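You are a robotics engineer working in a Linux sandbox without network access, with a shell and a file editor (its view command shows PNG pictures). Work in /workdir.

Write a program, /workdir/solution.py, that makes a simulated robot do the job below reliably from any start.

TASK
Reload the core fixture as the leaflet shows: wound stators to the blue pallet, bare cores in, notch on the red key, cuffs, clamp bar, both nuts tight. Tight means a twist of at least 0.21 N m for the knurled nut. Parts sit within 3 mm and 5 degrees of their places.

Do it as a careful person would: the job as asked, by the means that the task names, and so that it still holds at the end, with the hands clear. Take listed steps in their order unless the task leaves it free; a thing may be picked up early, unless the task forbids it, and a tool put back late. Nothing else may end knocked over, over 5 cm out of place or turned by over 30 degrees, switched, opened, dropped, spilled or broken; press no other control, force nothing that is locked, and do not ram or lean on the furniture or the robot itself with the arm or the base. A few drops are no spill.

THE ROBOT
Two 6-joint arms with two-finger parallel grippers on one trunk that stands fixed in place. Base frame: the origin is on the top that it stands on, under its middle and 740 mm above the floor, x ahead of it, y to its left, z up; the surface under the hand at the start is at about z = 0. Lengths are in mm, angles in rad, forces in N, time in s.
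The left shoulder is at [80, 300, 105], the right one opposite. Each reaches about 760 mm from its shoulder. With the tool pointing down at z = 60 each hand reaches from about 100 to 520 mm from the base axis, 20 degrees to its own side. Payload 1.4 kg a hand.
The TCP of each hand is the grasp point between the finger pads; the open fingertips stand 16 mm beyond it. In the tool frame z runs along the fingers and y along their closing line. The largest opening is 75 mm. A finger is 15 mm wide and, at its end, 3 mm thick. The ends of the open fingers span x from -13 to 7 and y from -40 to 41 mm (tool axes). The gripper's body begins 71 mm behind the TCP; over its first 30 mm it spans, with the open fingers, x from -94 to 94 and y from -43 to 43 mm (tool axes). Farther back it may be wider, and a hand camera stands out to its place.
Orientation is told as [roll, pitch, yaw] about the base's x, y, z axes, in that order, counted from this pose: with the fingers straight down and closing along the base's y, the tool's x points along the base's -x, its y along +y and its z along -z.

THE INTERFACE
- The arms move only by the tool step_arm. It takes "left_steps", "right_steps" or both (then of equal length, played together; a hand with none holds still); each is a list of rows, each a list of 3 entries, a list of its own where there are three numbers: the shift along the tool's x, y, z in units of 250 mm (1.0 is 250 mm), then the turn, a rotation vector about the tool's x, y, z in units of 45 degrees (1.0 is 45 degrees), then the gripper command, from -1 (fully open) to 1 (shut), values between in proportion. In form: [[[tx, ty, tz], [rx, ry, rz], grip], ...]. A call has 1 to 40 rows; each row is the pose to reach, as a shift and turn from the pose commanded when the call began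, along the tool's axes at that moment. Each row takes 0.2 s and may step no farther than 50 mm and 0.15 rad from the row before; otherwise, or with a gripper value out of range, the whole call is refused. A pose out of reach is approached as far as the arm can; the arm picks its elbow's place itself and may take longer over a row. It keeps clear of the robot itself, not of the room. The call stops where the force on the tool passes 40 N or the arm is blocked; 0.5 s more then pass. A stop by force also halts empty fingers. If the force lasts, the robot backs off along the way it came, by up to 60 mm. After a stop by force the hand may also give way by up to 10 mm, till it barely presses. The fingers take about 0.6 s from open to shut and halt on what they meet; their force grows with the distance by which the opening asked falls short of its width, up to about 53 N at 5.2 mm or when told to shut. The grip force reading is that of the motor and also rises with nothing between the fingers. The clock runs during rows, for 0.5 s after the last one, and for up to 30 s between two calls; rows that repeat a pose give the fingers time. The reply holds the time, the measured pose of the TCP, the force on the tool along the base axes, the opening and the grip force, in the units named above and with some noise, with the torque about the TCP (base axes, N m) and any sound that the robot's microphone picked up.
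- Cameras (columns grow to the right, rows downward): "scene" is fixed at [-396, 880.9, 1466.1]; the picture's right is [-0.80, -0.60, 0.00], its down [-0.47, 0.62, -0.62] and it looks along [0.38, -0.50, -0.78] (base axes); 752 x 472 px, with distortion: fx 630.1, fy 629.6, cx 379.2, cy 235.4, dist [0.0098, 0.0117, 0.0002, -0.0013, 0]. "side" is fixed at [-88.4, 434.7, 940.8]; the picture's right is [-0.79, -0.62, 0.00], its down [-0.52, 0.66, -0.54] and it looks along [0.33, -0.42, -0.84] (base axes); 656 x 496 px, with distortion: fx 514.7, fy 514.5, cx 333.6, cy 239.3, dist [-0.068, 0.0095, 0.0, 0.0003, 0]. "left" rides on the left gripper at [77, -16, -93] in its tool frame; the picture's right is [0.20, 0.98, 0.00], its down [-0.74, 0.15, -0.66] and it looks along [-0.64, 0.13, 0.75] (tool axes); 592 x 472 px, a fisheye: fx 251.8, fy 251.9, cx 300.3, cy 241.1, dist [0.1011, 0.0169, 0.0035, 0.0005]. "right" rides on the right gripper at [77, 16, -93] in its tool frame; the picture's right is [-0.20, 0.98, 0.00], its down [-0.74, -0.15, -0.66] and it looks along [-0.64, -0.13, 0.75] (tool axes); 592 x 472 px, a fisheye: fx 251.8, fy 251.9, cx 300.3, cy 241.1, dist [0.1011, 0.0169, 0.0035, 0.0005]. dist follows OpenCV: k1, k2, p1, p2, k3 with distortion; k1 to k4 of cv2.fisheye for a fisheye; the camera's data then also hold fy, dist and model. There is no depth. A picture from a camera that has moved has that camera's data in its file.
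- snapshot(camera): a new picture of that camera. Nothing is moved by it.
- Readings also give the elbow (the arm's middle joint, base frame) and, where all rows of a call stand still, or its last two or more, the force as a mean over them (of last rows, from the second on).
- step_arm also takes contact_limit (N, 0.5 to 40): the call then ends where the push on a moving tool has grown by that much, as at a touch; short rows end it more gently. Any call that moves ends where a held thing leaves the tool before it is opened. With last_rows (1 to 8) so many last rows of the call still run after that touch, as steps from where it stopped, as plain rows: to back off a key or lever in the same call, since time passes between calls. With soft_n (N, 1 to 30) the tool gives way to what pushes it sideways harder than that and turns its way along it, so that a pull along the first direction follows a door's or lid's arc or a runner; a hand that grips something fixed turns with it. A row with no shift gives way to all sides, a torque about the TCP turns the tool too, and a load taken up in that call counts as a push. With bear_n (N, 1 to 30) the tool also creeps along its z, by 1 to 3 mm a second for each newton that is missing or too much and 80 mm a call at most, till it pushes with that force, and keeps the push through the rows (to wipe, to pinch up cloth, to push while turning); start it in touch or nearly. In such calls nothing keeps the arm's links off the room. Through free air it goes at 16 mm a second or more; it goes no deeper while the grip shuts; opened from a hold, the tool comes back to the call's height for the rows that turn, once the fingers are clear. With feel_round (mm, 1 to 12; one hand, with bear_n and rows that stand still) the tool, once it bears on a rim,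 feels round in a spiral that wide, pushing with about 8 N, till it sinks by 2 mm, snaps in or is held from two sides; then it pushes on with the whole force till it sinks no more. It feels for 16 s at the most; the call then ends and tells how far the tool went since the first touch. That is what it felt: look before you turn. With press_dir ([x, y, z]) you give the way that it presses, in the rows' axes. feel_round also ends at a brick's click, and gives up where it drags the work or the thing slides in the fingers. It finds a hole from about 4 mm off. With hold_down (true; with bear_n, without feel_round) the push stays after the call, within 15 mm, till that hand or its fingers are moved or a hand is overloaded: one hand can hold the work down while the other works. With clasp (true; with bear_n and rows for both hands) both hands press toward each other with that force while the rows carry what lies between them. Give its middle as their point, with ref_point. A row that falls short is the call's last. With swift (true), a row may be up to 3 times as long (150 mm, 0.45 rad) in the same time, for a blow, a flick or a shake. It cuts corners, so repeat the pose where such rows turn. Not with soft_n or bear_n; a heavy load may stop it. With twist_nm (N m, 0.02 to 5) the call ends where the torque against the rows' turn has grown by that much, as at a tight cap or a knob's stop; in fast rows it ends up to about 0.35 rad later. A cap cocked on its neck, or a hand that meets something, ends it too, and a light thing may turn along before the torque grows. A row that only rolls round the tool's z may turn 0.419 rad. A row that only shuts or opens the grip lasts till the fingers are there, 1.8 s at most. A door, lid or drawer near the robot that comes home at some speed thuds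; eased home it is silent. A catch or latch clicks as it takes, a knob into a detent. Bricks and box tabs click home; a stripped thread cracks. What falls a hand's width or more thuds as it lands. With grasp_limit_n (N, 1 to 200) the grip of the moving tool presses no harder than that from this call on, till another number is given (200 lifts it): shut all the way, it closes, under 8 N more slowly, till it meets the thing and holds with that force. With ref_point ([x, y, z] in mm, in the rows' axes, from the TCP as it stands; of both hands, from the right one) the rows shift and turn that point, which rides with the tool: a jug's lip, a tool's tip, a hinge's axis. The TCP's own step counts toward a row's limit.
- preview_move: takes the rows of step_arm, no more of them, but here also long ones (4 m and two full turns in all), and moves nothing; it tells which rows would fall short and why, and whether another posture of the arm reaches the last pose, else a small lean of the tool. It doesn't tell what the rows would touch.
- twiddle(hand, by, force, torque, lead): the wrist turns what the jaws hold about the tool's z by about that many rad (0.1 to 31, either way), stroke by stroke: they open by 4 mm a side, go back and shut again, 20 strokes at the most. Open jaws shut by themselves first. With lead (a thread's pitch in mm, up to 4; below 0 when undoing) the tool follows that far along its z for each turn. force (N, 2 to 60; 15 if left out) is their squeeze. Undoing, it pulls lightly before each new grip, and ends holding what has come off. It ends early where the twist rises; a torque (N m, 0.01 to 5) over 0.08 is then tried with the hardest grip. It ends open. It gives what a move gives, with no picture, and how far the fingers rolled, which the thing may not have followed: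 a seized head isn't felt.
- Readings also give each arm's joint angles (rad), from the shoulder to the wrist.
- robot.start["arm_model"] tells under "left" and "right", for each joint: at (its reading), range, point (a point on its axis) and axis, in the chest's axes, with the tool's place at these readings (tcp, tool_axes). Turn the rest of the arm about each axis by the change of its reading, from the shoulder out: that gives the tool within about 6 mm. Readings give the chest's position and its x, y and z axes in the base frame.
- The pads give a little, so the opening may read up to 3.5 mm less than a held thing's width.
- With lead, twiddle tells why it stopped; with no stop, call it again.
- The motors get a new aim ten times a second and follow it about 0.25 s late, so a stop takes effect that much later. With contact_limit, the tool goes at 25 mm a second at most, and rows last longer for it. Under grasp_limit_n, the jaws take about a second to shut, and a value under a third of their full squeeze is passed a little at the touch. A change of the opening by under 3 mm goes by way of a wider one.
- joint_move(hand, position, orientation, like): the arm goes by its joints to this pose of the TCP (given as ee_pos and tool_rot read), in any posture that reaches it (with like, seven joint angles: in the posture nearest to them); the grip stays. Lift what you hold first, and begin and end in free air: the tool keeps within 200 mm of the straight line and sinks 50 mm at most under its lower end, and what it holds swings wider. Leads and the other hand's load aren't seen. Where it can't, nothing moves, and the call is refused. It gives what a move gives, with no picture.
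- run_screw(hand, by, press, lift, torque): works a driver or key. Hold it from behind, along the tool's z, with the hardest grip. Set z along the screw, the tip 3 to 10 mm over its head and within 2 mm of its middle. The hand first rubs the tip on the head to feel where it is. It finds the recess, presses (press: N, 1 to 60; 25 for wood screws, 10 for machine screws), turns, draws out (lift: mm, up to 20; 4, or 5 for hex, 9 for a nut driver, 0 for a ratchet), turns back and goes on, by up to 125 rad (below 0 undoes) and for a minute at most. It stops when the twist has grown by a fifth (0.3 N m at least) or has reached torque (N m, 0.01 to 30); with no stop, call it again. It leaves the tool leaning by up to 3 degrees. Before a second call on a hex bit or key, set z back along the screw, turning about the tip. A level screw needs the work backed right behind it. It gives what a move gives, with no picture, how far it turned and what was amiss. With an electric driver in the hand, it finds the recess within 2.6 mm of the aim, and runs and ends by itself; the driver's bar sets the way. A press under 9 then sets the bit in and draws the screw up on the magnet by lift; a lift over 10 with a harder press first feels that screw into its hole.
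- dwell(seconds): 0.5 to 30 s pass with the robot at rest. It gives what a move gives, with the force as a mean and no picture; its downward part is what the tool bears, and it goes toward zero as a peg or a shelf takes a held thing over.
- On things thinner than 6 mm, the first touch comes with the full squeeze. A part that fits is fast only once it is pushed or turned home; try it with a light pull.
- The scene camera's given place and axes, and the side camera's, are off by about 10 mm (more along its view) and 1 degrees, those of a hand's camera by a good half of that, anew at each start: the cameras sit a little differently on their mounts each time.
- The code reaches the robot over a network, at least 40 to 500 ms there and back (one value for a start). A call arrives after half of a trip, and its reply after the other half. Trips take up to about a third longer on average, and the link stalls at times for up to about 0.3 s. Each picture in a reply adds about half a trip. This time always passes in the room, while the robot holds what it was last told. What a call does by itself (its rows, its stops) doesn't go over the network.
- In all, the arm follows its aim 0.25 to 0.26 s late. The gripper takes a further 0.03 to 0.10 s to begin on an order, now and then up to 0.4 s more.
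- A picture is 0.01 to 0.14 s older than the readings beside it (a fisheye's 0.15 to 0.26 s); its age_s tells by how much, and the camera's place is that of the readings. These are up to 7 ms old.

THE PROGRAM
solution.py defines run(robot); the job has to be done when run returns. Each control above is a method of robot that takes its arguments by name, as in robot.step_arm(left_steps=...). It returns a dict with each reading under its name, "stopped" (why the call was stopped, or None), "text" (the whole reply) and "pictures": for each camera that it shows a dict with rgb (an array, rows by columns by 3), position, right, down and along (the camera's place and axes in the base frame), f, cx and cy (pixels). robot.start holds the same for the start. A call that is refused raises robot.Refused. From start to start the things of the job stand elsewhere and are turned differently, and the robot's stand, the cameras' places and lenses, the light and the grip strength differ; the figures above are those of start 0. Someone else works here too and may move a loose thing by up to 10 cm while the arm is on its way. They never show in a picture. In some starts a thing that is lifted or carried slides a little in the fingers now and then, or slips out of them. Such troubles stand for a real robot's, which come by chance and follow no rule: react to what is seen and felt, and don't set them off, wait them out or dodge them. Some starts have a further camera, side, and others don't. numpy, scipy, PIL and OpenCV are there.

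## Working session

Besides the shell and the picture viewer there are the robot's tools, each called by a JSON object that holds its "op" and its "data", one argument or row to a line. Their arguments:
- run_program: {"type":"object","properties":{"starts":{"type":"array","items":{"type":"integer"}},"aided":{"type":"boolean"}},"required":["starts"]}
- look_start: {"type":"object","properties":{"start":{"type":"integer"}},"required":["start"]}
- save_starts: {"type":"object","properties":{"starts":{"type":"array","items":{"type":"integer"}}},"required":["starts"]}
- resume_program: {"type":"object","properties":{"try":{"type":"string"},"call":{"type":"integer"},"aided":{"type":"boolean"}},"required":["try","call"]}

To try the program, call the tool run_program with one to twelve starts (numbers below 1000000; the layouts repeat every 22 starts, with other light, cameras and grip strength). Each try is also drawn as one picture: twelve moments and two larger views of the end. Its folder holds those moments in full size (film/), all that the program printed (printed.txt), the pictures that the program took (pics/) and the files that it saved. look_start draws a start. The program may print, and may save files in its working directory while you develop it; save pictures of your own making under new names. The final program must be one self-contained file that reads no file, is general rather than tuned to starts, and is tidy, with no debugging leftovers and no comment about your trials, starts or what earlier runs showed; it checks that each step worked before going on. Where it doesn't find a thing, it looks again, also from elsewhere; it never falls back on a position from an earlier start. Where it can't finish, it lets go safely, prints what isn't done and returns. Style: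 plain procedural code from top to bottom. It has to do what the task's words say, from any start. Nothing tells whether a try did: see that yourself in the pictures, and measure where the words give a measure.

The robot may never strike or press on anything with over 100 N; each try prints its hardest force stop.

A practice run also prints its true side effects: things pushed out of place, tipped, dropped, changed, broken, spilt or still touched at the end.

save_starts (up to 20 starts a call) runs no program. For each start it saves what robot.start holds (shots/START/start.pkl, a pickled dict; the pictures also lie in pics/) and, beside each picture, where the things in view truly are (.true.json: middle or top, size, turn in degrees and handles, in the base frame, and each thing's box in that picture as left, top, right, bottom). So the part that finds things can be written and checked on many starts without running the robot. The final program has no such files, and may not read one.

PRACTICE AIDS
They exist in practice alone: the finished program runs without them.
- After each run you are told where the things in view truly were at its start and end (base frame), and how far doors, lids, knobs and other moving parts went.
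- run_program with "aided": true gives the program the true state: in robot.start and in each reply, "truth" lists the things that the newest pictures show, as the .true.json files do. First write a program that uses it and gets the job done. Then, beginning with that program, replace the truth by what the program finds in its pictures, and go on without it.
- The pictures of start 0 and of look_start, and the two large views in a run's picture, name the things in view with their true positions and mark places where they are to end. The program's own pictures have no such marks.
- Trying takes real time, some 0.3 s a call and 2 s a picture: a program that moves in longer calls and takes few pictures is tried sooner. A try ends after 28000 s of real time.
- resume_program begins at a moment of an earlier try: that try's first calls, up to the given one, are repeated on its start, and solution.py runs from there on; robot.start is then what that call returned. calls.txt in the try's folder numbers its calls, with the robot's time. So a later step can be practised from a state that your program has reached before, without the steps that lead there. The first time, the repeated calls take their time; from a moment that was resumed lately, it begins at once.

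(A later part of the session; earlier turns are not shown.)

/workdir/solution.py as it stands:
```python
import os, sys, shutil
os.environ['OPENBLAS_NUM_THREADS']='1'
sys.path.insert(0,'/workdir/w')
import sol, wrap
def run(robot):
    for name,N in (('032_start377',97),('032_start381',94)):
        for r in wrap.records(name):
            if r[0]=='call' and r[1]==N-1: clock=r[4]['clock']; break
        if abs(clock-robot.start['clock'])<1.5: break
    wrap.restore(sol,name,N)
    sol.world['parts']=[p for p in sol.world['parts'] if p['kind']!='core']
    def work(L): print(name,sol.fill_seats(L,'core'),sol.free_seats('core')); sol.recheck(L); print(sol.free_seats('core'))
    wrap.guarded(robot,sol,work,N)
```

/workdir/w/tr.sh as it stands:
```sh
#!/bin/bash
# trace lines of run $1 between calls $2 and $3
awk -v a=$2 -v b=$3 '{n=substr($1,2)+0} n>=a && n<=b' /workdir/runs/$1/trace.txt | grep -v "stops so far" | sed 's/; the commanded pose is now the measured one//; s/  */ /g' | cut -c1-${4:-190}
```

{"op": "resume_program", "data": {
  "try": "032_start381",
  "call": 94,
  "aided": true
}}

```text
start 381: the program ran to its end; ended at 822 s after 228 calls; force stops 0; side effects: none; picture: runs/034_start381/film.png
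truly, at the start (base frame, mm): small wound stator middle [274.0, 203.0, 25.0], turned 151.0 degrees; small bare core middle [92.0, -88.0, 13.0], turned -178.0 degrees; nylon cuff middle [334.0, -75.0, 9.0], turned -55.0 degrees; small wound stator middle [324.0, -206.0, 25.0], turned 15.0 degrees; small bare core middle [425.0, 50.0, 13.0], turned 97.0 degrees; nylon cuff middle [471.0, 164.0, 9.0], turned 112.0 degrees; small wound stator middle [444.0, -577.0, 28.0], turned -40.0 degrees; small bare core middle [229.0, 99.0, 17.0], turned 25.0 degrees; nylon cuff middle [350.0, -161.0, 13.0], turned -68.0 degrees; small wound stator middle [395.0, -112.0, 28.0], turned -140.0 degrees; small bare core middle [132.0, 131.0, 13.0], turned 155.0 degrees; nylon cuff middle [172.0, -370.0, 9.0], turned 69.0 degrees; clamp bar middle [456.0, -173.0, 16.0], turned -96.0 degrees; knurled nut middle [330.0, -325.0, 9.0], turned -86.0 degrees; knurled nut middle [434.0, -502.0, 9.0], turned -167.0 degrees; mandrel nut middle [390.0, 345.0, 12.0], turned -90.0 degrees
truly, at the end (base frame, mm): small wound stator middle [274.0, 203.0, 25.0], turned 151.0 degrees; small bare core middle [245.0, -138.0, 43.0], turned -90.0 degrees; nylon cuff middle [334.0, -75.0, 9.0], turned -55.0 degrees; small wound stator middle [324.0, -206.0, 25.0], turned 15.0 degrees; small bare core middle [245.0, -306.0, 43.0], turned -90.0 degrees; nylon cuff middle [471.0, 164.0, 9.0], turned 112.0 degrees; small wound stator middle [444.0, -577.0, 28.0], turned -40.0 degrees; small bare core middle [245.0, -54.0, 43.0], turned 89.0 degrees; nylon cuff middle [350.0, -161.0, 13.0], turned -68.0 degrees; small wound stator middle [395.0, -112.0, 28.0], turned -140.0 degrees; small bare core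 middle [245.0, -222.0, 43.0], turned -90.0 degrees; nylon cuff middle [172.0, -370.0, 9.0], turned 69.0 degrees; clamp bar middle [456.0, -173.0, 16.0], turned -96.0 degrees; knurled nut middle [330.0, -325.0, 9.0], turned -86.0 degrees; knurled nut middle [434.0, -502.0, 9.0], turned -167.0 degrees; red pole middle [239.0, 497.0, 25.0], turned 180.0 degrees
032_start381 False []
[]
```

```bash
cd /workdir/w; cp final_024.py ../solution.py; for r in 033_start377 034_start381; do grep -aA12 RECHECK ../runs/$r/trace.txt | cut -c1-130; grep -acE "FAILED" ../runs/$r/trace.txt; done; grep -a -A9 RECHECK ../runs/031_*/trace.txt | grep -aE "SEATED" | grep -ac "NOT SEATED"; grep -ah -A9 RECHECK ../runs/031_*/trace.txt | grep -acE "\] SEATED"; grep -a -B1 -A1 "NOT SEATED" ../runs/031_*/trace.txt | cut -c9-170; uptime
```

```text
[302] RECHECK
[304] SEATED core s0.57 [ 0.9 -0.7 -0.7] [-0.7  1.  -0.6] loc[405. 243.   1.] T[245  46  43] y90 t180
[307] SEATED core s0.60 [-0.7 -0.5 -0.1] [-0.1  2.1  0.9] loc[238. 175.   0.] T[245 -38  43] y-89 t0
[309] SEATED core s0.59 [-0.6 -0.   0. ] [-0.6  2.  -1.4] loc[399. 242.   0.] T[ 245 -206   43] y-91 t0
[311] SEATED core s0.49 [ 0.5 -0.6 -1. ] [-0.4 -0.3 -1.5] loc[328. 210.   1.] T[ 245 -122   43] y-91 t0
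[311] end 1528s real 155s cpu
0
[314] RECHECK
[316] SEATED core s0.55 [-0.5 -0.6 -0.3] [-0.1  1.9 -0.5] loc[402. 270.   1.] T[ 245 -306   43] y-90 t0
[318] SEATED core s0.55 [ 0.4 -0.2 -0.7] [ 0.5 -0.8 -0.9] loc[214. 144.   0.] T[245 -54  43] y89 t180
[320] SEATED core s0.57 [ 0.5 -0.2 -1.1] [-0.1 -0.5 -0.1] loc[291. 197.   0.] T[ 245 -138   43] y-90 t0
[322] SEATED core s0.53 [ 0.3 -0.4 -0.5] [ 0.1 -0.5 -0.5] loc[330. 218.   0.] T[ 245 -222   43] y-90 t0
[322] end 1280s real 121s cpu
0
0
125
031_start376/trace.txt-[115]  find True s0.73 d [ 0.1 -0.6  1.9] r [-0.2  0.6  0. ] t1 loc[364. 197.   9.] T[ 319 -316   35] y17 t180
031_start376/trace.txt:[115] NOT SEATED stator s0.74 [ 0.2 -0.5  2.2] [-0.1  0.6  0. ] loc[364. 197.   9.] T[ 319 -316   35] y17 t180
031_start376/trace.txt-[115] plan stator [ 305.9 -317.8   36.1] t1 y79 right c1 seat ('stator', 1) th0.0 

031_start383/trace.txt-[211]  find True s0.51 d [-2.1 17.9 -9.6] r [-0. -0.  0.] t0 loc[382. 192.   0.] T[ 269 -166   35] y150 t0
031_start383/trace.txt:[211] NOT SEATED stator s0.32 [-0.3  0.5  1.6] [-1.9 -0.9  0. ] loc[382. 192.   0.] T[ 269 -166   35] y150 t0
031_start383/trace.txt-[211] plan stator [ 262.9 -152.2   24.6] t0 y158 right c2 seat ('stator', 1) th0.0 
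 13:31:06 up  1:31,  0 users,  load average: 0.19, 0.14, 0.10
```

```bash
cd /workdir/w; f() { ./tr.sh $1 $2 $3 400 | grep -vE "discover \w+ \.\.\.|hold s|shut at|   turn|\] step_arm|joint_move|wobble" | sed 's/ d \[[^]]*\] r \[[^]]*\]//; s/ loc\[[^]]*\]//; s/find True/f/; s/\.[0-9]\([] ]\)/\1/g; s/\. / /g' | uniq | cut -c1-110; }; f 031_start376 85 205; echo; f 031_start383 205 250
```

```text
[85] =====SLIP stator row 5
[86] STOPPED step_arm dev slip
[86] BRING FAILED
[88] SEARCH_NEAR
[91] discover stator [354 -69 22] t2 y-91 s0.51 T[364 -69 25] y-33 t180
[93] leads 0.06
[93] examine 1 [352 -71 24] t180 y-91 s0.58 T[364 -69 25] y-33 t180
[95] leads 0.07
[95] leads -0.01
[95] examine 2 [352 -71 25] t179 y-91 s0.47 T[364 -69 25] y-33 t180
[99] leads 0.06
[99] leads -0.02
[99] examine 3 [352 -71 26 ] t180 y-91 s0.52 T[364 -69 25] y-33 t180
[99] INSPECTED stator True
[99] plan stator [ 363 -213 25] t0 y-55 right c6 seat ('stator', 1) th0 
[102] leads 0.02
[102] f s0.62 t0 T[ 376 -212 25] y-118 t180
[102] plan stator [ 363 -212 24] t0 y-55 right c2 seat ('stator', 1) th0 
[105] width 55.4
[115] leads 0.04
[115] f s0.73 t1 T[ 319 -316 35] y17 t180
[115] NOT SEATED stator s0.74 [ 0 -0 2] [-0 0 0 ] T[ 319 -316 35] y17 t180
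[115] plan stator [ 305 -317 36] t1 y79 right c1 seat ('stator', 1) th0 
[118] leads 0.05
[118] examine 1 [ 305 -318 34] t178 y79 s0.70 T[ 319 -316 35] y17 t180
[120] leads 0.05
[120] leads 0.03
[120] examine 2 [ 305 -317 33] t176 y79 s0.71 T[ 319 -316 35] y17 t180
[122] leads 0.06
[122] leads 0.02
[122] leads 0.05
[122] examine 3 [ 305 -317 34] t176 y79 s0.62 T[ 319 -316 35] y17 t180
[122] INSPECTED stator True
[122] plan stator [ 305 -317 34] t176 y79 right c35 seat None th2 [ 270 -500 28] t86 y-39
[124] f s0.27 t176 T[ 319 -316 35] y17 t180
[124] plan stator [ 305 -317 34] t176 y79 right c30 seat None th2 [ 270 -500 28] t86 y-39
[127] width 55.4
[128] SET_DOWN
[129] =====SLIP stator row 5
[130] STOPPED step_arm dev slip
[130] BRING FAILED
[132] SEARCH_NEAR
[137] discover stator [ 226 -317 44] t92 y55 s0.76 T[ 241 -316 46] y62 t91
[139] examine 1 [ 226 -316 44 ] t89 y62 s0.53 T[ 241 -316 46] y62 t91
[141] leads 0.47
[141] examine 2 [ 227 -317 45] t91 y58 s0.56 T[ 241 -316 46] y62 t91
[143] leads 0.46
[143] examine 3 [ 227 -317 45] t92 y56 s0.64 T[ 241 -316 46] y62 t91
[143] INSPECTED stator True
[143] plan stator [ 227 -317 45] t92 y56 right c23 seat None th1 [ 360 -500 28] t11 y10
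[145] f s0.50 t92 T[ 241 -316 46] y62 t91
[145] plan stator [ 227 -317 45] t92 y54 right c21 seat None th1 [ 360 -500 30] t17 y9
[147] f s0.64 t92 T[ 241 -316 46] y62 t91
[147] plan stator [ 226 -316 46 ] t92 y54 right c20 seat None th1 [ 360 -500 30] t17 y9
[151] width 55.5
[152] STOPPED step_arm stopped in row 7 (right hand): the held thing left the tool
[155] f s0.39 t82 T[ 238 -315 43] y125 t66
[155] PICK FAILED
[155] plan stator [ 224 -315 45 ] t82 y102 right c27 seat None th1 [ 360 -500 30] t17 y20
[158] leads 0.63
[158] examine 1 [ 228 -315 39 ] t65 y135 s0.63 T[ 238 -315 43] y125 t66
[160] leads 0.62
[160] examine 2 [ 224 -314 42] t66 y134 s0.59 T[ 238 -315 43] y125 t66
[162] leads 0.61
[162] examine 3 [ 224 -314 42] t67 y134 s0.61 T[ 238 -315 43] y125 t66
[162] INSPECTED stator True
[162] plan stator [ 224 -314 42] t67 y134 right c24 seat None th1 [ 360 -500 28] t11 y20
[164] f s0.65 t68 T[ 238 -315 43] y125 t66
[164] plan stator [ 223 -314 42] t68 y133 right c20 seat None th1 [ 360 -500 28] t11 y10
[166] f s0.78 t65 T[ 238 -315 43] y125 t66
[166] plan stator [ 224 -314 43] t65 y135 right c18 seat None th0 [ 360 -500 28] t11 y10
[169] width 55.4
[170] STOPPED step_arm stopped in row 8 (right hand): the held thing left the tool
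[173] f s0.59 t56 T[ 238 -315 43] y102 t52
[173] PICK FAILED
[173] MAKE_ROOM
[173] plan stator [ 223 -315 43] t56 y141 right c21 seat None th1 [ 360 -500 28] t11 y30
[176] leads 0.42
[176] examine 1 [ 227 -316 33] t40 y147 s0.52 T[ 238 -315 43] y102 t52
[178] leads 0.49
[178] examine 2 [ 224 -316 42] t53 y142 s0.61 T[ 238 -315 43] y102 t52
[180] leads 0.50
[180] leads 0.54
[180] examine 3 [ 224 -315 42] t53 y142 s0.57 T[ 238 -315 43] y102 t52
[180] INSPECTED stator True
[180] plan stator [ 224 -315 42] t53 y142 right c21 seat ('stator', 3) th0 
[182] plan stator [ 224 -315 42] t53 y142 right c21 seat ('stator', 3) th0 
[185] plan stator [ 224 -315 42] t53 y142 right c22 seat ('stator', 3) th0 
[188] plan stator [ 224 -315 42] t53 y142 right c22 seat ('stator', 3) th0 
[191] plan stator [ 224 -315 42] t53 y142 right c23 seat ('stator', 3) th0 
[194] plan stator [ 224 -315 42] t53 y142 right c20 seat None th0 [ 360 -500 28] t11 y30
[197] f s0.57 t52 T[ 238 -315 43] y102 t52
[197] plan stator [ 224 -315 41] t52 y143 right c22 seat ('stator', 3) th0 
[200] leads 0.80
[200] examine 1 [ 223 -315 42] t52 y142 s0.49 T[ 238 -315 43] y102 t52
[202] leads 0.79
[202] examine 2 [ 224 -315 42] t52 y142 s0.58 T[ 238 -315 43] y102 t52
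[204] leads 0.78
[204] examine 3 [ 223 -315 42] t52 y142 s0.65 T[ 238 -315 43] y102 t52
[204] INSPECTED stator True
[204] plan stator [ 223 -315 42] t52 y142 right c20 seat ('stator', 3) th0 

[211] f s0.51 t0 T[ 269 -166 35] y150 t0
[211] NOT SEATED stator s0.32 [-0 0 1] [-1 -0 0 ] T[ 269 -166 35] y150 t0
[211] plan stator [ 262 -152 24] t0 y158 right c2 seat ('stator', 1) th0 
[214] leads 0.66
[214] examine 1 [ 264 -169 33] t1 y158 s0.62 T[ 269 -166 35] y150 t0
[216] leads 0.62
[216] leads 0.26
[216] examine 2 [ 264 -170 34] t2 y158 s0.56 T[ 269 -166 35] y150 t0
[218] leads 0.64
[218] leads 0.30
[218] leads 0.56
[218] examine 3 [ 264 -169 35] t2 y158 s0.56 T[ 269 -166 35] y150 t0
[218] INSPECTED stator True
[218] plan stator [ 264 -169 35] t2 y158 right c1 seat ('stator', 1) th0 
[220] leads 0.38
[220] f s0.56 t1 T[ 269 -166 35] y150 t0
[220] plan stator [ 264 -170 34] t1 y158 right c-4 seat ('stator', 1) th0 
[223] width 55.3
[232] SEATED stator s0.70 [0 0 0] [ 0 -0 -0 ] T[ 269 -166 35] y151 t0
[232] plan stator [ 275 -455 28] t89 y129 right c19 seat None th0 [ 210 -460 28] t11 y81
[234] leads 0.20
[234] examine 1 [ 277 -453 27] t90 y130 s0.80 T[ 289 -450 28] y-49 t90
[236] leads 0.19
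[236] leads 0.02
[236] examine 2 [ 275 -454 28] t89 y131 s0.56 T[ 289 -450 28] y-49 t90
[238] leads 0.19
[238] leads 0.00
[238] examine 3 [ 275 -454 28] t89 y130 s0.58 T[ 289 -450 28] y-49 t90
[238] INSPECTED stator True
[238] plan stator [ 275 -454 28] t89 y130 right c19 seat None th0 [ 210 -460 28] t11 y81
[240] f s0.64 t89 T[ 289 -450 28] y-49 t90
[240] plan stator [ 277 -453 27] t89 y129 right c14 seat None th0 [ 210 -460 28] t11 y81
[243] width 55.5
[244] SET_DOWN
[250] leads 0.61
[250] f s0.52 t0 T[ 230 -454 25] y-111 t0
[250] plan stator [ 217 -457 24] t0 y81 right c1 seat ('stator', 2) th0 
```

```bash
cd /workdir; ls; ls w | head -100; wc -l src/*.py; cmp solution.py w/final_024.py && echo same
```

```text
pics
runs
shots
solution.py
src
start0
w
005_start0.poses
005_start1.poses
005_start12.poses
__pycache__
a.png
b.png
ba.py
ba2.py
ba3.py
build.py
c.png
cal0.pkl
cal0.py
cal1.py
cam.py
cam_015_start100.pkl
cam_015_start101.pkl
cam_015_start110.pkl
cam_015_start131.pkl
cam_015_start134.pkl
cmds.pkl
dev.py
devsol.py
dropx.py
dx.sh
e1.py
e10.py
e11.py
e12.py
e13.py
e14.py
e2.py
e3.py
e4.py
e5.py
e6.py
e7.py
e8.py
e9.py
ed.py
f0.py
f1.py
fake.py
fake2.py
fin.py
final_024.py
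fk2.py
geo.py
groups.pkl
guard.npy
guard_fit.pkl
ins.py
k0.py
k1.pkl
k2.pkl
k3.pkl
k_cuff.pkl
k_nut.pkl
kin.py
lint.py
map0.pkl
map100.pkl
map101.pkl
map110.pkl
map112.pkl
map115.pkl
map117.pkl
map118.pkl
map124.pkl
map125.pkl
map126.pkl
map129.pkl
map131.pkl
map134.pkl
map21.pkl
map223.pkl
map227.pkl
map228.pkl
map_015_start100.pkl
map_015_start101.pkl
map_015_start110.pkl
map_015_start131.pkl
map_015_start134.pkl
maps
mont.py
mot.py
nutx.py
o1.txt
o2.txt
odd.sh
pal.py
prev.py
r371.py
raw.py
rep.sh
rim.py
rp.py
rrim.py
scene0.png
scene1.png
   131 src/a_geom.py
   119 src/b_models.py
   181 src/c_vision.py
   206 src/d_calib.py
   508 src/e_parts.py
   275 src/f_motion.py
   239 src/g_plan.py
   468 src/h_task.py
  2127 total
same
```

```bash
cd /workdir; cat src/h_task.py
```

```text
# ---------------------------------------------------------------- looking for parts

def forget(part):
    world["parts"] = [other for other in world["parts"] if other is not part]


def look_at(robot, target, sight, distance, leeway=1.0):
    """A view of a point from about a direction, or None if no hand gets within the leeway of that."""
    choice = viewpoint(target, unit(sight), distance)
    if not choice or choice[2] > leeway:
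        return None
    take_turn(robot, choice[0], choice[1], 75)
    return look(robot, choice[0])


def leads_seen(pose, views):
    """How much more clearly than need be the views show leads on a stator's top; zero if none faces it."""
    return max([lead_marks(pose, view) - 0.11 for view in views if shows_top(pose, view) > 0.55], default=0)


def top_up(kind, pose, views):
    """A pose with the part's top as z: a stator's is the end with the leads, a core is alike at both ends."""
    ends = sorted([pose, upended(pose)], key=tilt_of)
    if kind == "stator":
        return max(ends, key=lambda end: leads_seen(end, views))
    return ends[0] if kind == "core" else pose


def examine(part, views):
    """Sets a part's pose to what fits several views best, whichever way up that is."""
    kind, solids, before = part["kind"], all_solids(part), part["pose"]
    views = [masked(view, kind, part) for view in views]
    fits = [track_part(kind, before, views, solids, (5, 5, 5, 0.03, 0.06, 0.03), 0)]
    if kind == "bar":
        fits.append(find_bar(views, solids, 0))
    else:
        fits += [search_part(kind, before[0], views, solids, (6, 6, 8), tilts)
                 for tilts in ((0, 0.8), (0.8, 2.3), (2.3, np.pi))]
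    pose, part["score"] = likeliest(kind, fits, views, solids)
    if part["score"] > 0.2:
        part["pose"] = headed(kind, top_up(kind, pose, views), views, before)


def inspect(robot, part):
    """Looks at a part from three sides, its ends first, to learn how it lies. False, and forgotten, if it is gone."""
    views, tried = [], [0 * UP]
    while len(views) < 3 and len(tried) < 5 and (len(views) < 2 or part["score"] > 0.12):
        axis = part["pose"][1][:, 2] * np.copysign(1, part["pose"][1][2, 2])
        around = turn(2, np.arctan2(axis[1], axis[0]) + np.pi * np.array([1, 0.5, 1.5, 0]))[..., 0]
        sights = unit(np.vstack([axis, around]) + 0.8 * UP)
        tried.append(sights[np.argmin((sights @ np.transpose(tried)).max(1) + [-0.3, -0.25, 0, 0, 0])])
        if view := look_at(robot, part["pose"][0], tried[-1], 190, 0.55):
            views.append(view)
            examine(part, views)
    part["inspected"] = True
    if part["score"] < 0.25:
        world["ghosts"].append(part["pose"][0])
        forget(part)
    return part["score"] >= 0.25


def find_new(robot, kind, view):
    """Whether a view shows one more part of a kind that an inspection bears out."""
    return bool(view) and any(inspect(robot, part) for part in discover(kind, [view]))


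def search(robot, kind, targets, sight=UP):
    """Looks at one point of the bench after the other till one more part of a kind is found."""
    return any(find_new(robot, kind, look_at(robot, target * [1, 1, 0], sight, 270)) for target in targets)


def search_bench(robot, kind):
    """Searches the whole bench from above, then from either side."""
    middle = stand_pose("fixture")[0] * [0, 1, 0]
    rows = [middle + [x, y, 0] for y in (-380, -130, 130, 380) for x in (190, 430)]
    return any(search(robot, kind, rows[::order], np.array(sight))
               for order, sight in ((1, [0, 0, 1]), (-1, [-0.2, 0.5, 1]), (1, [-0.2, -0.5, 1])))


def search_near(robot, part, view=None):
    """Gives a part up as not being where it was thought, and looks for it round there."""
    forget(part)
    if not find_new(robot, part["kind"], view):
        search(robot, part["kind"], part["pose"][0] + [[0, 0, 0], [40, 80, 0], [-40, -80, 0]])


def find_again(part, view):
    """Updates a part's pose from a close view, keeping the way it lies. False if the part isn't there."""
    kind, solids, before = part["kind"], all_solids(part), part["pose"]
    spread = (4, 4, 2, 0.015, 0.015, 0.04) if kind == "bar" else (5, 5, 2.5, 0.1, 0.1, 0.1)
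    before = before[0] - min(0, lowest(kind, before)) * UP, before[1]
    tilts = tilt_of(before) - 0.6, tilt_of(before) + 0.6
    pose, score = track_part(kind, before, [view], solids, spread, 0.6)
    if kind != "bar":
        pose, score = rested(kind, pose, score, [view], solids, 0.6, tilts)
    if kind != "bar" and score < 0.6:
        other, fit = search_part(kind, before[0], [masked(view, kind, part)], solids, (8, 8, 6), tilts)
        if other and fit - unsupported(kind, other, [view], solids) > score + 0.05:
            pose, score = other, fit
    part["score"] = score
    if score < (0.7 if kind == "bar" and not part["inspected"] else 0.3):
        return part["inspected"] and score > 0.15
    pose = headed(kind, pose if pose[1][:, 2] @ before[1][:, 2] > 0 else upended(pose), [view], before)
    part.update(pose=pose, odd=score < 0.4 or tilt_of(pose) > 0.7 or kind == "stator" and leads_seen(pose, [view]) < 0)
    return True


def check_on(robot, hand, part):
    """Looks at a part from over it. If it isn't there, looks for it elsewhere and gives False."""
    view = look(robot, hand)
    if find_again(part, view):
        return True
    search_near(robot, part, view)
    return False


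# ---------------------------------------------------------------- picking

HOVER = 50
GRIP_LEAST = np.array([9, 0.008, 9, 0.008, 0.012, 0.06])


def joints_for(hand, pose, hold):
    return inverse(hand, compose(pose, invert(hold)))


def held_pose(hand):
    return compose(tool_pose(hand), arms[hand]["hold"])


def holding(hand):
    return abs(arms[hand]["width"] + 1 - SHAPES[arms[hand]["part"]["kind"]]["width"]) < 5


def approach(robot, part, seat):
    """Brings a hand over a part and looks at it from there. Gives the plan for it, or None."""
    settled = None
    for leeway in (50, 50, 50, 65, 80, 95):
        if not part["inspected"] and (part["odd"] or part["misses"]):
            settled = None
            if not inspect(robot, part):
                search_near(robot, part)
                return None
        plan = plan_part(part, seat, settled)
        if plan["cost"] > COST_LIMIT + 15 * part["misses"]:
            return None
        hand = plan["hand"]
        hover = lifted(hand, joints_for(hand, part["pose"], plan["hold"]), HOVER)
        if hand == settled and abs(hover - true_joints(hand)) @ [350, 350, 300, 100, 70, 50] < leeway:
            return plan
        settled = hand if take_turn(robot, hand, hover, SHAPES[part["kind"]]["opening"]) else None
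        if settled and not check_on(robot, hand, part):
            return None
    return None


def let_go(robot, hand, pose):
    """Opens the fingers and lifts them clear of a part, which is then thought to be at a pose."""
    arm, part = arms[hand], arms[hand]["part"]
    part.update(hand=None, pose=pose, inspected=False)
    arm["part"] = None
    set_opening(robot, hand, SHAPES[part["kind"]]["opening"])
    rise(robot, hand, HOVER)


def pick(robot, plan):
    """Grips a part from the hover and lifts it. False if it isn't in the hand then, or not alone."""
    hand, part, hold = plan["hand"], plan["part"], plan["hold"]
    arm, q = arms[hand], joints_for(hand, part["pose"], hold)
    if not (follow(robot, hand, [lifted(hand, q, HOVER - 8)])
            and follow(robot, hand, [lifted(hand, q, height) for height in (28, 14, 0)], 10)
            and norm(compose(tool_pose(hand), hold)[0] - part["pose"][0]) < 10
            and steer(robot, hand, hold, part["pose"], GRIP_LEAST)):
        arm["blocked"].append(q)
        rise(robot, hand, HOVER)
        return False
    hold = compose(invert(tool_pose(hand)), part["pose"])[0] * [1, 0, 1], hold[1]
    alone = set_opening(robot, hand, 0) < SHAPES[part["kind"]]["width"] + 1.2 + 0.6 * part["misses"]
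    part.update(hand=hand, seat=None)
    arm.update(part=part, hold=hold)
    if not alone:
        arm["blocked"].append(q)
    if not (alone and holding(hand) and rise(robot, hand, 40) and holding(hand)):
        let_go(robot, hand, part["pose"])
        check_on(robot, hand, part)
        return False
    return True


# ---------------------------------------------------------------- placing

NUT_LEAD = 1.25 / (2 * np.pi)
NUT_RUN = 36
TIGHT = 0.33


def measure_hold(robot, hand):
    """Looks at the held part and at what is under it, and updates how the part sits in the hand."""
    arm, view = arms[hand], look(robot, hand)
    kind, inside = arm["part"]["kind"], dict(view, pose=mount_pose(hand), clear=view["lit"])
    before = arm["hold"][0] * [1, 0, 1], arm["hold"][1]
    spread = (1.5, 1, 1.5, 0.02, 0.03, 0.05) if kind == "nut" else (3, 1, 3, 0.02, 0.07, 0.05)
    hold, score = track_part(kind, before, [inside], NO_SOLIDS, spread, 1)
    if score < 0.5:
        wider = track_part(kind, before, [inside], NO_SOLIDS, (7, 1, 7, 0.04, 0.25, 0.12), 1)
        hold, score = wider if wider[1] > score + 0.04 else (hold, score)
    arm["part"]["score"] = score
    if score > 0.25:
        arm["hold"] = hold


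def bring(robot, hand, goal, height):
    """Carries the held part to a height over a goal and measures it there. False if it doesn't get there."""
    for _ in range(3):
        before = arms[hand]["hold"]
        q = joints_for(hand, goal, before)
        if joint_room(hand, q) < 0 or not travel(robot, hand, lifted(hand, q, height)) or not holding(hand):
            return False
        measure_hold(robot, hand)
        if norm(difference(arms[hand]["hold"], before) * [1, 1, 1, 50, 50, 50]) < 8:
            break
    return joint_room(hand, joints_for(hand, goal, arms[hand]["hold"])) > 0


def wobble(robot, hand, goal, bearing):
    """Lowers the held part into its seat, circling and leaning, so that its low edge finds the way in."""
    hold, shape = arms[hand]["hold"], SHAPES[arms[hand]["part"]["kind"]]
    heights = np.r_[np.linspace(5, -5, 32) + shape["entry"], np.linspace(shape["entry"] - 5, shape["depth"], 9)[1:]]
    angles, share = np.arange(40) * np.pi / 4, np.clip(np.linspace(39 / 8, 0, 40), 0, 1)[:, None]
    lean = np.tile(shape["lean"] * np.array([np.sin(bearing), -np.cos(bearing)]), (40, 1))
    steps = share * np.c_[shape["circle"] * np.cos(angles), shape["circle"] * np.sin(angles), 0 * angles,
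                          lean, shape["swing"] * np.sin(0.7 * angles)]
    route = joints_for(hand, nudge(goal, steps + heights[:, None] * np.eye(6)[2]), hold)
    return (joint_room(hand, route).min() > -0.05 and follow(robot, hand, [lifted(hand, route[0], 6), route[0]], 8)
            and follow(robot, hand, list(route)))


def is_seated(part, view):
    """Whether a view shows a part as it is meant to stand. If not, its pose is set to what the view shows."""
    pose, score = track_part(part["kind"], part["pose"], [view], all_solids(part), (2, 2, 3, 0.06, 0.06, 0.02), 1)
    off = difference(pose, part["pose"])
    if score > 0.33 and norm(off[:2]) < 3 and -4 < off[2] < 2 and norm(off[3:5]) < 0.07 and abs(off[5]) < 0.07:
        return True
    find_again(part, view)
    return False


def turn_nut(robot, hand, seat, hold, heights, headings, pace=30):
    """Takes a hand through the poses that it has with a nut at these heights over its seat and these headings."""
    poses = seat_pose(seat)[0] + (heights + 0 * headings)[:, None] * UP, turn(2, headings)
    return follow(robot, hand, list(joints_for(hand, poses, hold)), pace)


def start_nut(robot, hand, seat, headings):
    """Gives the held nut its first turn on the stud. False if it then comes off at a light pull."""
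    hold = arms[hand]["hold"]
    if not turn_nut(robot, hand, seat, hold, SHAPES["nut"]["depth"], headings):
        return not holding(hand)
    low = held_pose(hand)[0][2]
    if not turn_nut(robot, hand, seat, hold, 14, headings[-1:], 3):
        return True
    if held_pose(hand)[0][2] > low + 3.5 and holding(hand):
        return False
    turn_nut(robot, hand, seat, hold, 6, headings[-1:], 3)
    return True


def regrip_nut(robot, hand, seat, hold, height, headings):
    """Opens the fingers, goes back to the start of the stroke and shuts them. False if no nut is in them then."""
    set_opening(robot, hand, SHAPES["nut"]["opening"])
    now = np.cos(headings - heading_of(compose(tool_pose(hand), hold))).argmax()
    if arms[hand]["adrift"] or not turn_nut(robot, hand, seat, hold, height, headings[now::-1]):
        rise(robot, hand, HOVER)
        q = joints_for(hand, (seat_pose(seat)[0], turn(2, headings[0])), hold)
        if not travel(robot, hand, lifted(hand, q, HOVER)):
            return False
        look(robot, hand)
        turn_nut(robot, hand, seat, hold, height + np.array([28, 14, 0]), headings[[0, 0, 0]], 10)
    set_opening(robot, hand, 0)
    return holding(hand)


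def tighten(robot, hand, seat, hold):
    """Runs a started nut down, in short pieces near its seat, till the wrist's twist tells twice that it is tight."""
    headings = stroke_for(hand, seat, hold)
    span, idle, strained, misses = headings[0] - headings[-1], [], 0, 0
    turned = span
    while turned < 1.6 * NUT_RUN and misses < 4:
        heights = np.maximum(NUT_RUN - turned + headings - headings[0], 0) * NUT_LEAD
        if not regrip_nut(robot, hand, seat, hold, heights[0], headings):
            misses += 2
            arms[hand]["adrift"] = True
            continue
        careful = turned + span > NUT_RUN - 2 or misses or strained
        for piece in np.array_split(np.arange(1, len(headings)), len(headings) // 3 if careful else 1):
            reply = turn_nut(robot, hand, seat, hold, heights[piece], headings[piece])
            if not reply:
                misses += 1
                break
            twist = reply[hand + "_wrist_torque"][2]
            strained = strained + 1 if twist > TIGHT + min(np.median(idle or [1]), 0.15) else 0
            if strained == 2:
                return True
            idle.append(twist)
        turned += span
    return False


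def insert(robot, plan):
    """Tries to get the held part down into its seat, or a nut onto its thread. Gives the seated pose, or None."""
    hand, seat, kind = plan["hand"], plan["seat"], plan["part"]["kind"]
    spin = compose(invert(seat_pose(seat)), plan["goal"])
    for attempt in range(4):
        if kind == "nut":
            headings = stroke_for(hand, seat, arms[hand]["hold"])
            spin = np.zeros(3), turn(2, headings[0] - heading_of(seat_pose(seat)))
        if bring(robot, hand, compose(seat_pose(seat), spin), SHAPES[kind]["entry"] + 24):
            goal = compose(seat_pose(seat), spin)
            if kind == "nut" and arms[hand]["hold"][1][2, 2] > -0.985:
                break
            if (wobble(robot, hand, goal, heading_of(seat_pose(seat)) + (0, 1.6, -1.6, 0)[attempt])
                    and held_pose(hand)[0][2] < goal[0][2] + SHAPES[kind]["home"]
                    and (kind != "nut" or start_nut(robot, hand, seat, headings))):
                return goal
            rise(robot, hand, SHAPES[kind]["entry"] + 15)
            arms[hand]["adrift"] = True
        elif holding(hand):
            rots = turn(2, YAWS[::36 // SHAPES[kind]["alike"]])
            goal = easiest_goal(hand, compose(seat_pose(seat), (np.zeros((len(rots), 3)), rots)))
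            if not goal:
                break
            spin = compose(invert(seat_pose(seat)), goal)
        if not holding(hand):
            break
    return None


def set_down(robot, hand, goal):
    """Stands the held part on the bench, at the goal or else on another free spot."""
    arm, part = arms[hand], arms[hand]["part"]
    for _ in range(3):
        goal = goal or spare_goal(hand)
        if goal and bring(robot, hand, goal, 30) or not holding(hand):
            break
        goal = None
    if not holding(hand):
        return False
    goal = goal or resting(part["kind"], (held_pose(hand)[0] * [1, 1, 0], held_pose(hand)[1]))
    q = joints_for(hand, (goal[0] - 3 * UP, goal[1]), arm["hold"])
    follow(robot, hand, [lifted(hand, q, 12), q], 6)
    upright = np.r_[goal[0][:2], SHAPES[part["kind"]]["rest"]], turn(2, heading_of(goal))
    part["lays"] += tilt_of(goal) > 1
    let_go(robot, hand, upright if tilt_of(goal) < 0.5 else goal)
    check_on(robot, hand, part)
    return True


def deliver(robot, plan):
    """Takes the held part to its seat and checks it there, or else sets it down. True if it went as planned."""
    hand, part, seat = plan["hand"], plan["part"], plan["seat"]
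    if seat and (goal := insert(robot, plan)):
        tight = part["kind"] == "nut" and tighten(robot, hand, seat, plan["hold"])
        let_go(robot, hand, goal)
        view = look(robot, hand)
        part["pose"] = seat_pose(seat)[0], goal[1]
        seated = is_seated(part, view)
        if part["kind"] != "nut":
            part["seat"] = seat if seated else None
        elif tight or part["score"] > 0.3 and norm((part["pose"][0] - goal[0])[:2]) < 4:
            part.update(seat=seat, faulty=not (tight and seated))
        return bool(part["seat"])
    if holding(hand) and set_down(robot, hand, None if seat else plan["goal"]):
        return not seat
    let_go(robot, hand, held_pose(hand))
    search_near(robot, part)
    return False


# ---------------------------------------------------------------- the job

def move_part(robot, part, seat):
    plan = approach(robot, part, seat)
    return bool(plan) and pick(robot, plan) and deliver(robot, plan)


def make_room(robot, part, seat):
    """Moves aside what crowds a part or its seat the most: a loose part, or a seated one of its own kind."""
    kind = part["kind"]
    others = [(gap_between(other, kind, pose), other) for other in loose_parts() if other is not part
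              for pose in (part["pose"], seat_pose(seat)) if other["kind"] != "bar"]
    if kind != "nut":
        others += [(gap_between(part, kind, other["pose"]) + 12, other) for other in parts_of(kind) if other["seat"]]
    gap, other = min(others, key=lambda item: item[0], default=(99, None))
    return gap < 25 and move_part(robot, other, None)


def clear_ahead(robot, kind):
    """Moves aside the other parts that would be boxed in once the seats of a kind are filled."""
    filled = np.vstack([solids_of(kind, seat_pose(seat)) for seat in free_seats(kind)])
    for part in loose_parts():
        if part["kind"] != kind and cheapest(pick_costs(part, None, filled)) > max(20, cheapest(pick_costs(part)) + 5):
            move_part(robot, part, None)


def fill_seats(robot, kind):
    """Puts all parts of a kind in their seats, as far as it can. True if no move went wrong on the way."""
    smooth = True
    clear_ahead(robot, kind)
    for _ in range(3 * WANTED[kind] + 10):
        if len(parts_of(kind)) < WANTED[kind]:
            search_bench(robot, kind)
        if not loose_parts(kind):
            break
        part, seat = choose_move(kind)
        if plan_part(part, seat)["cost"] > CROWDED and make_room(robot, part, seat) or move_part(robot, part, seat):
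            continue
        smooth = False
        if any(other is part for other in world["parts"]):
            part.update(misses=part["misses"] + 1, inspected=False)
            for arm in arms.values():
                arm["adrift"] = True
            if part["misses"] == 2:
                make_room(robot, part, seat)
            if part["misses"] == 4:
                world["ghosts"].append(part["pose"][0])
                search_near(robot, part)
    return smooth


def recheck(robot):
    """Looks again at the seated parts that nothing covers. One that has been knocked counts as loose again."""
    for part in world["parts"]:
        kind, pose = part["kind"], part["pose"]
        higher = [other for other in world["parts"] if other["pose"][0][2] > pose[0][2] + 5]
        if part["seat"] and kind != "nut" and all(gap_between(other, kind, pose) > 4 for other in higher):
            views = (look_at(robot, pose[0], np.array([-0.4, aside, 1]), 160) for aside in (0.3, -0.3))
            if not any(view and is_seated(part, view) for view in views):
                part["seat"] = None


STEPS = {"stator": "wound stators onto the pallet", "core": "bare cores into the fixture",
         "cuff": "cuffs onto the cores", "bar": "clamp bar onto the studs", "nut": "both nuts tight"}


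def open_steps():
    return [kind for kind in STEPS if free_seats(kind) or any(part["faulty"] for part in parts_of(kind))]


def run(robot):
    """Maps the bench, then does the steps in their order, each only once the ones before it are complete."""
    prepare_shapes()
    reset_arms(robot)
    if not any(map_bench(survey(robot, shift)) for shift in (0, -0.15, -0.3)):
        print("Nothing is done: the fixture or the pallet was not found.")
        return
    for _ in range(2 * len(STEPS)):
        kind = open_steps()[0]
        smooth = fill_seats(robot, kind)
        if kind in open_steps():
            break
        if not smooth:
            recheck(robot)
        if not open_steps():
            break
    for hand in HANDS:
        park(robot, hand)
    left = "; ".join(STEPS[kind] for kind in open_steps())
    print(f"Not done: {left}." if left else "The fixture is reloaded.")
```

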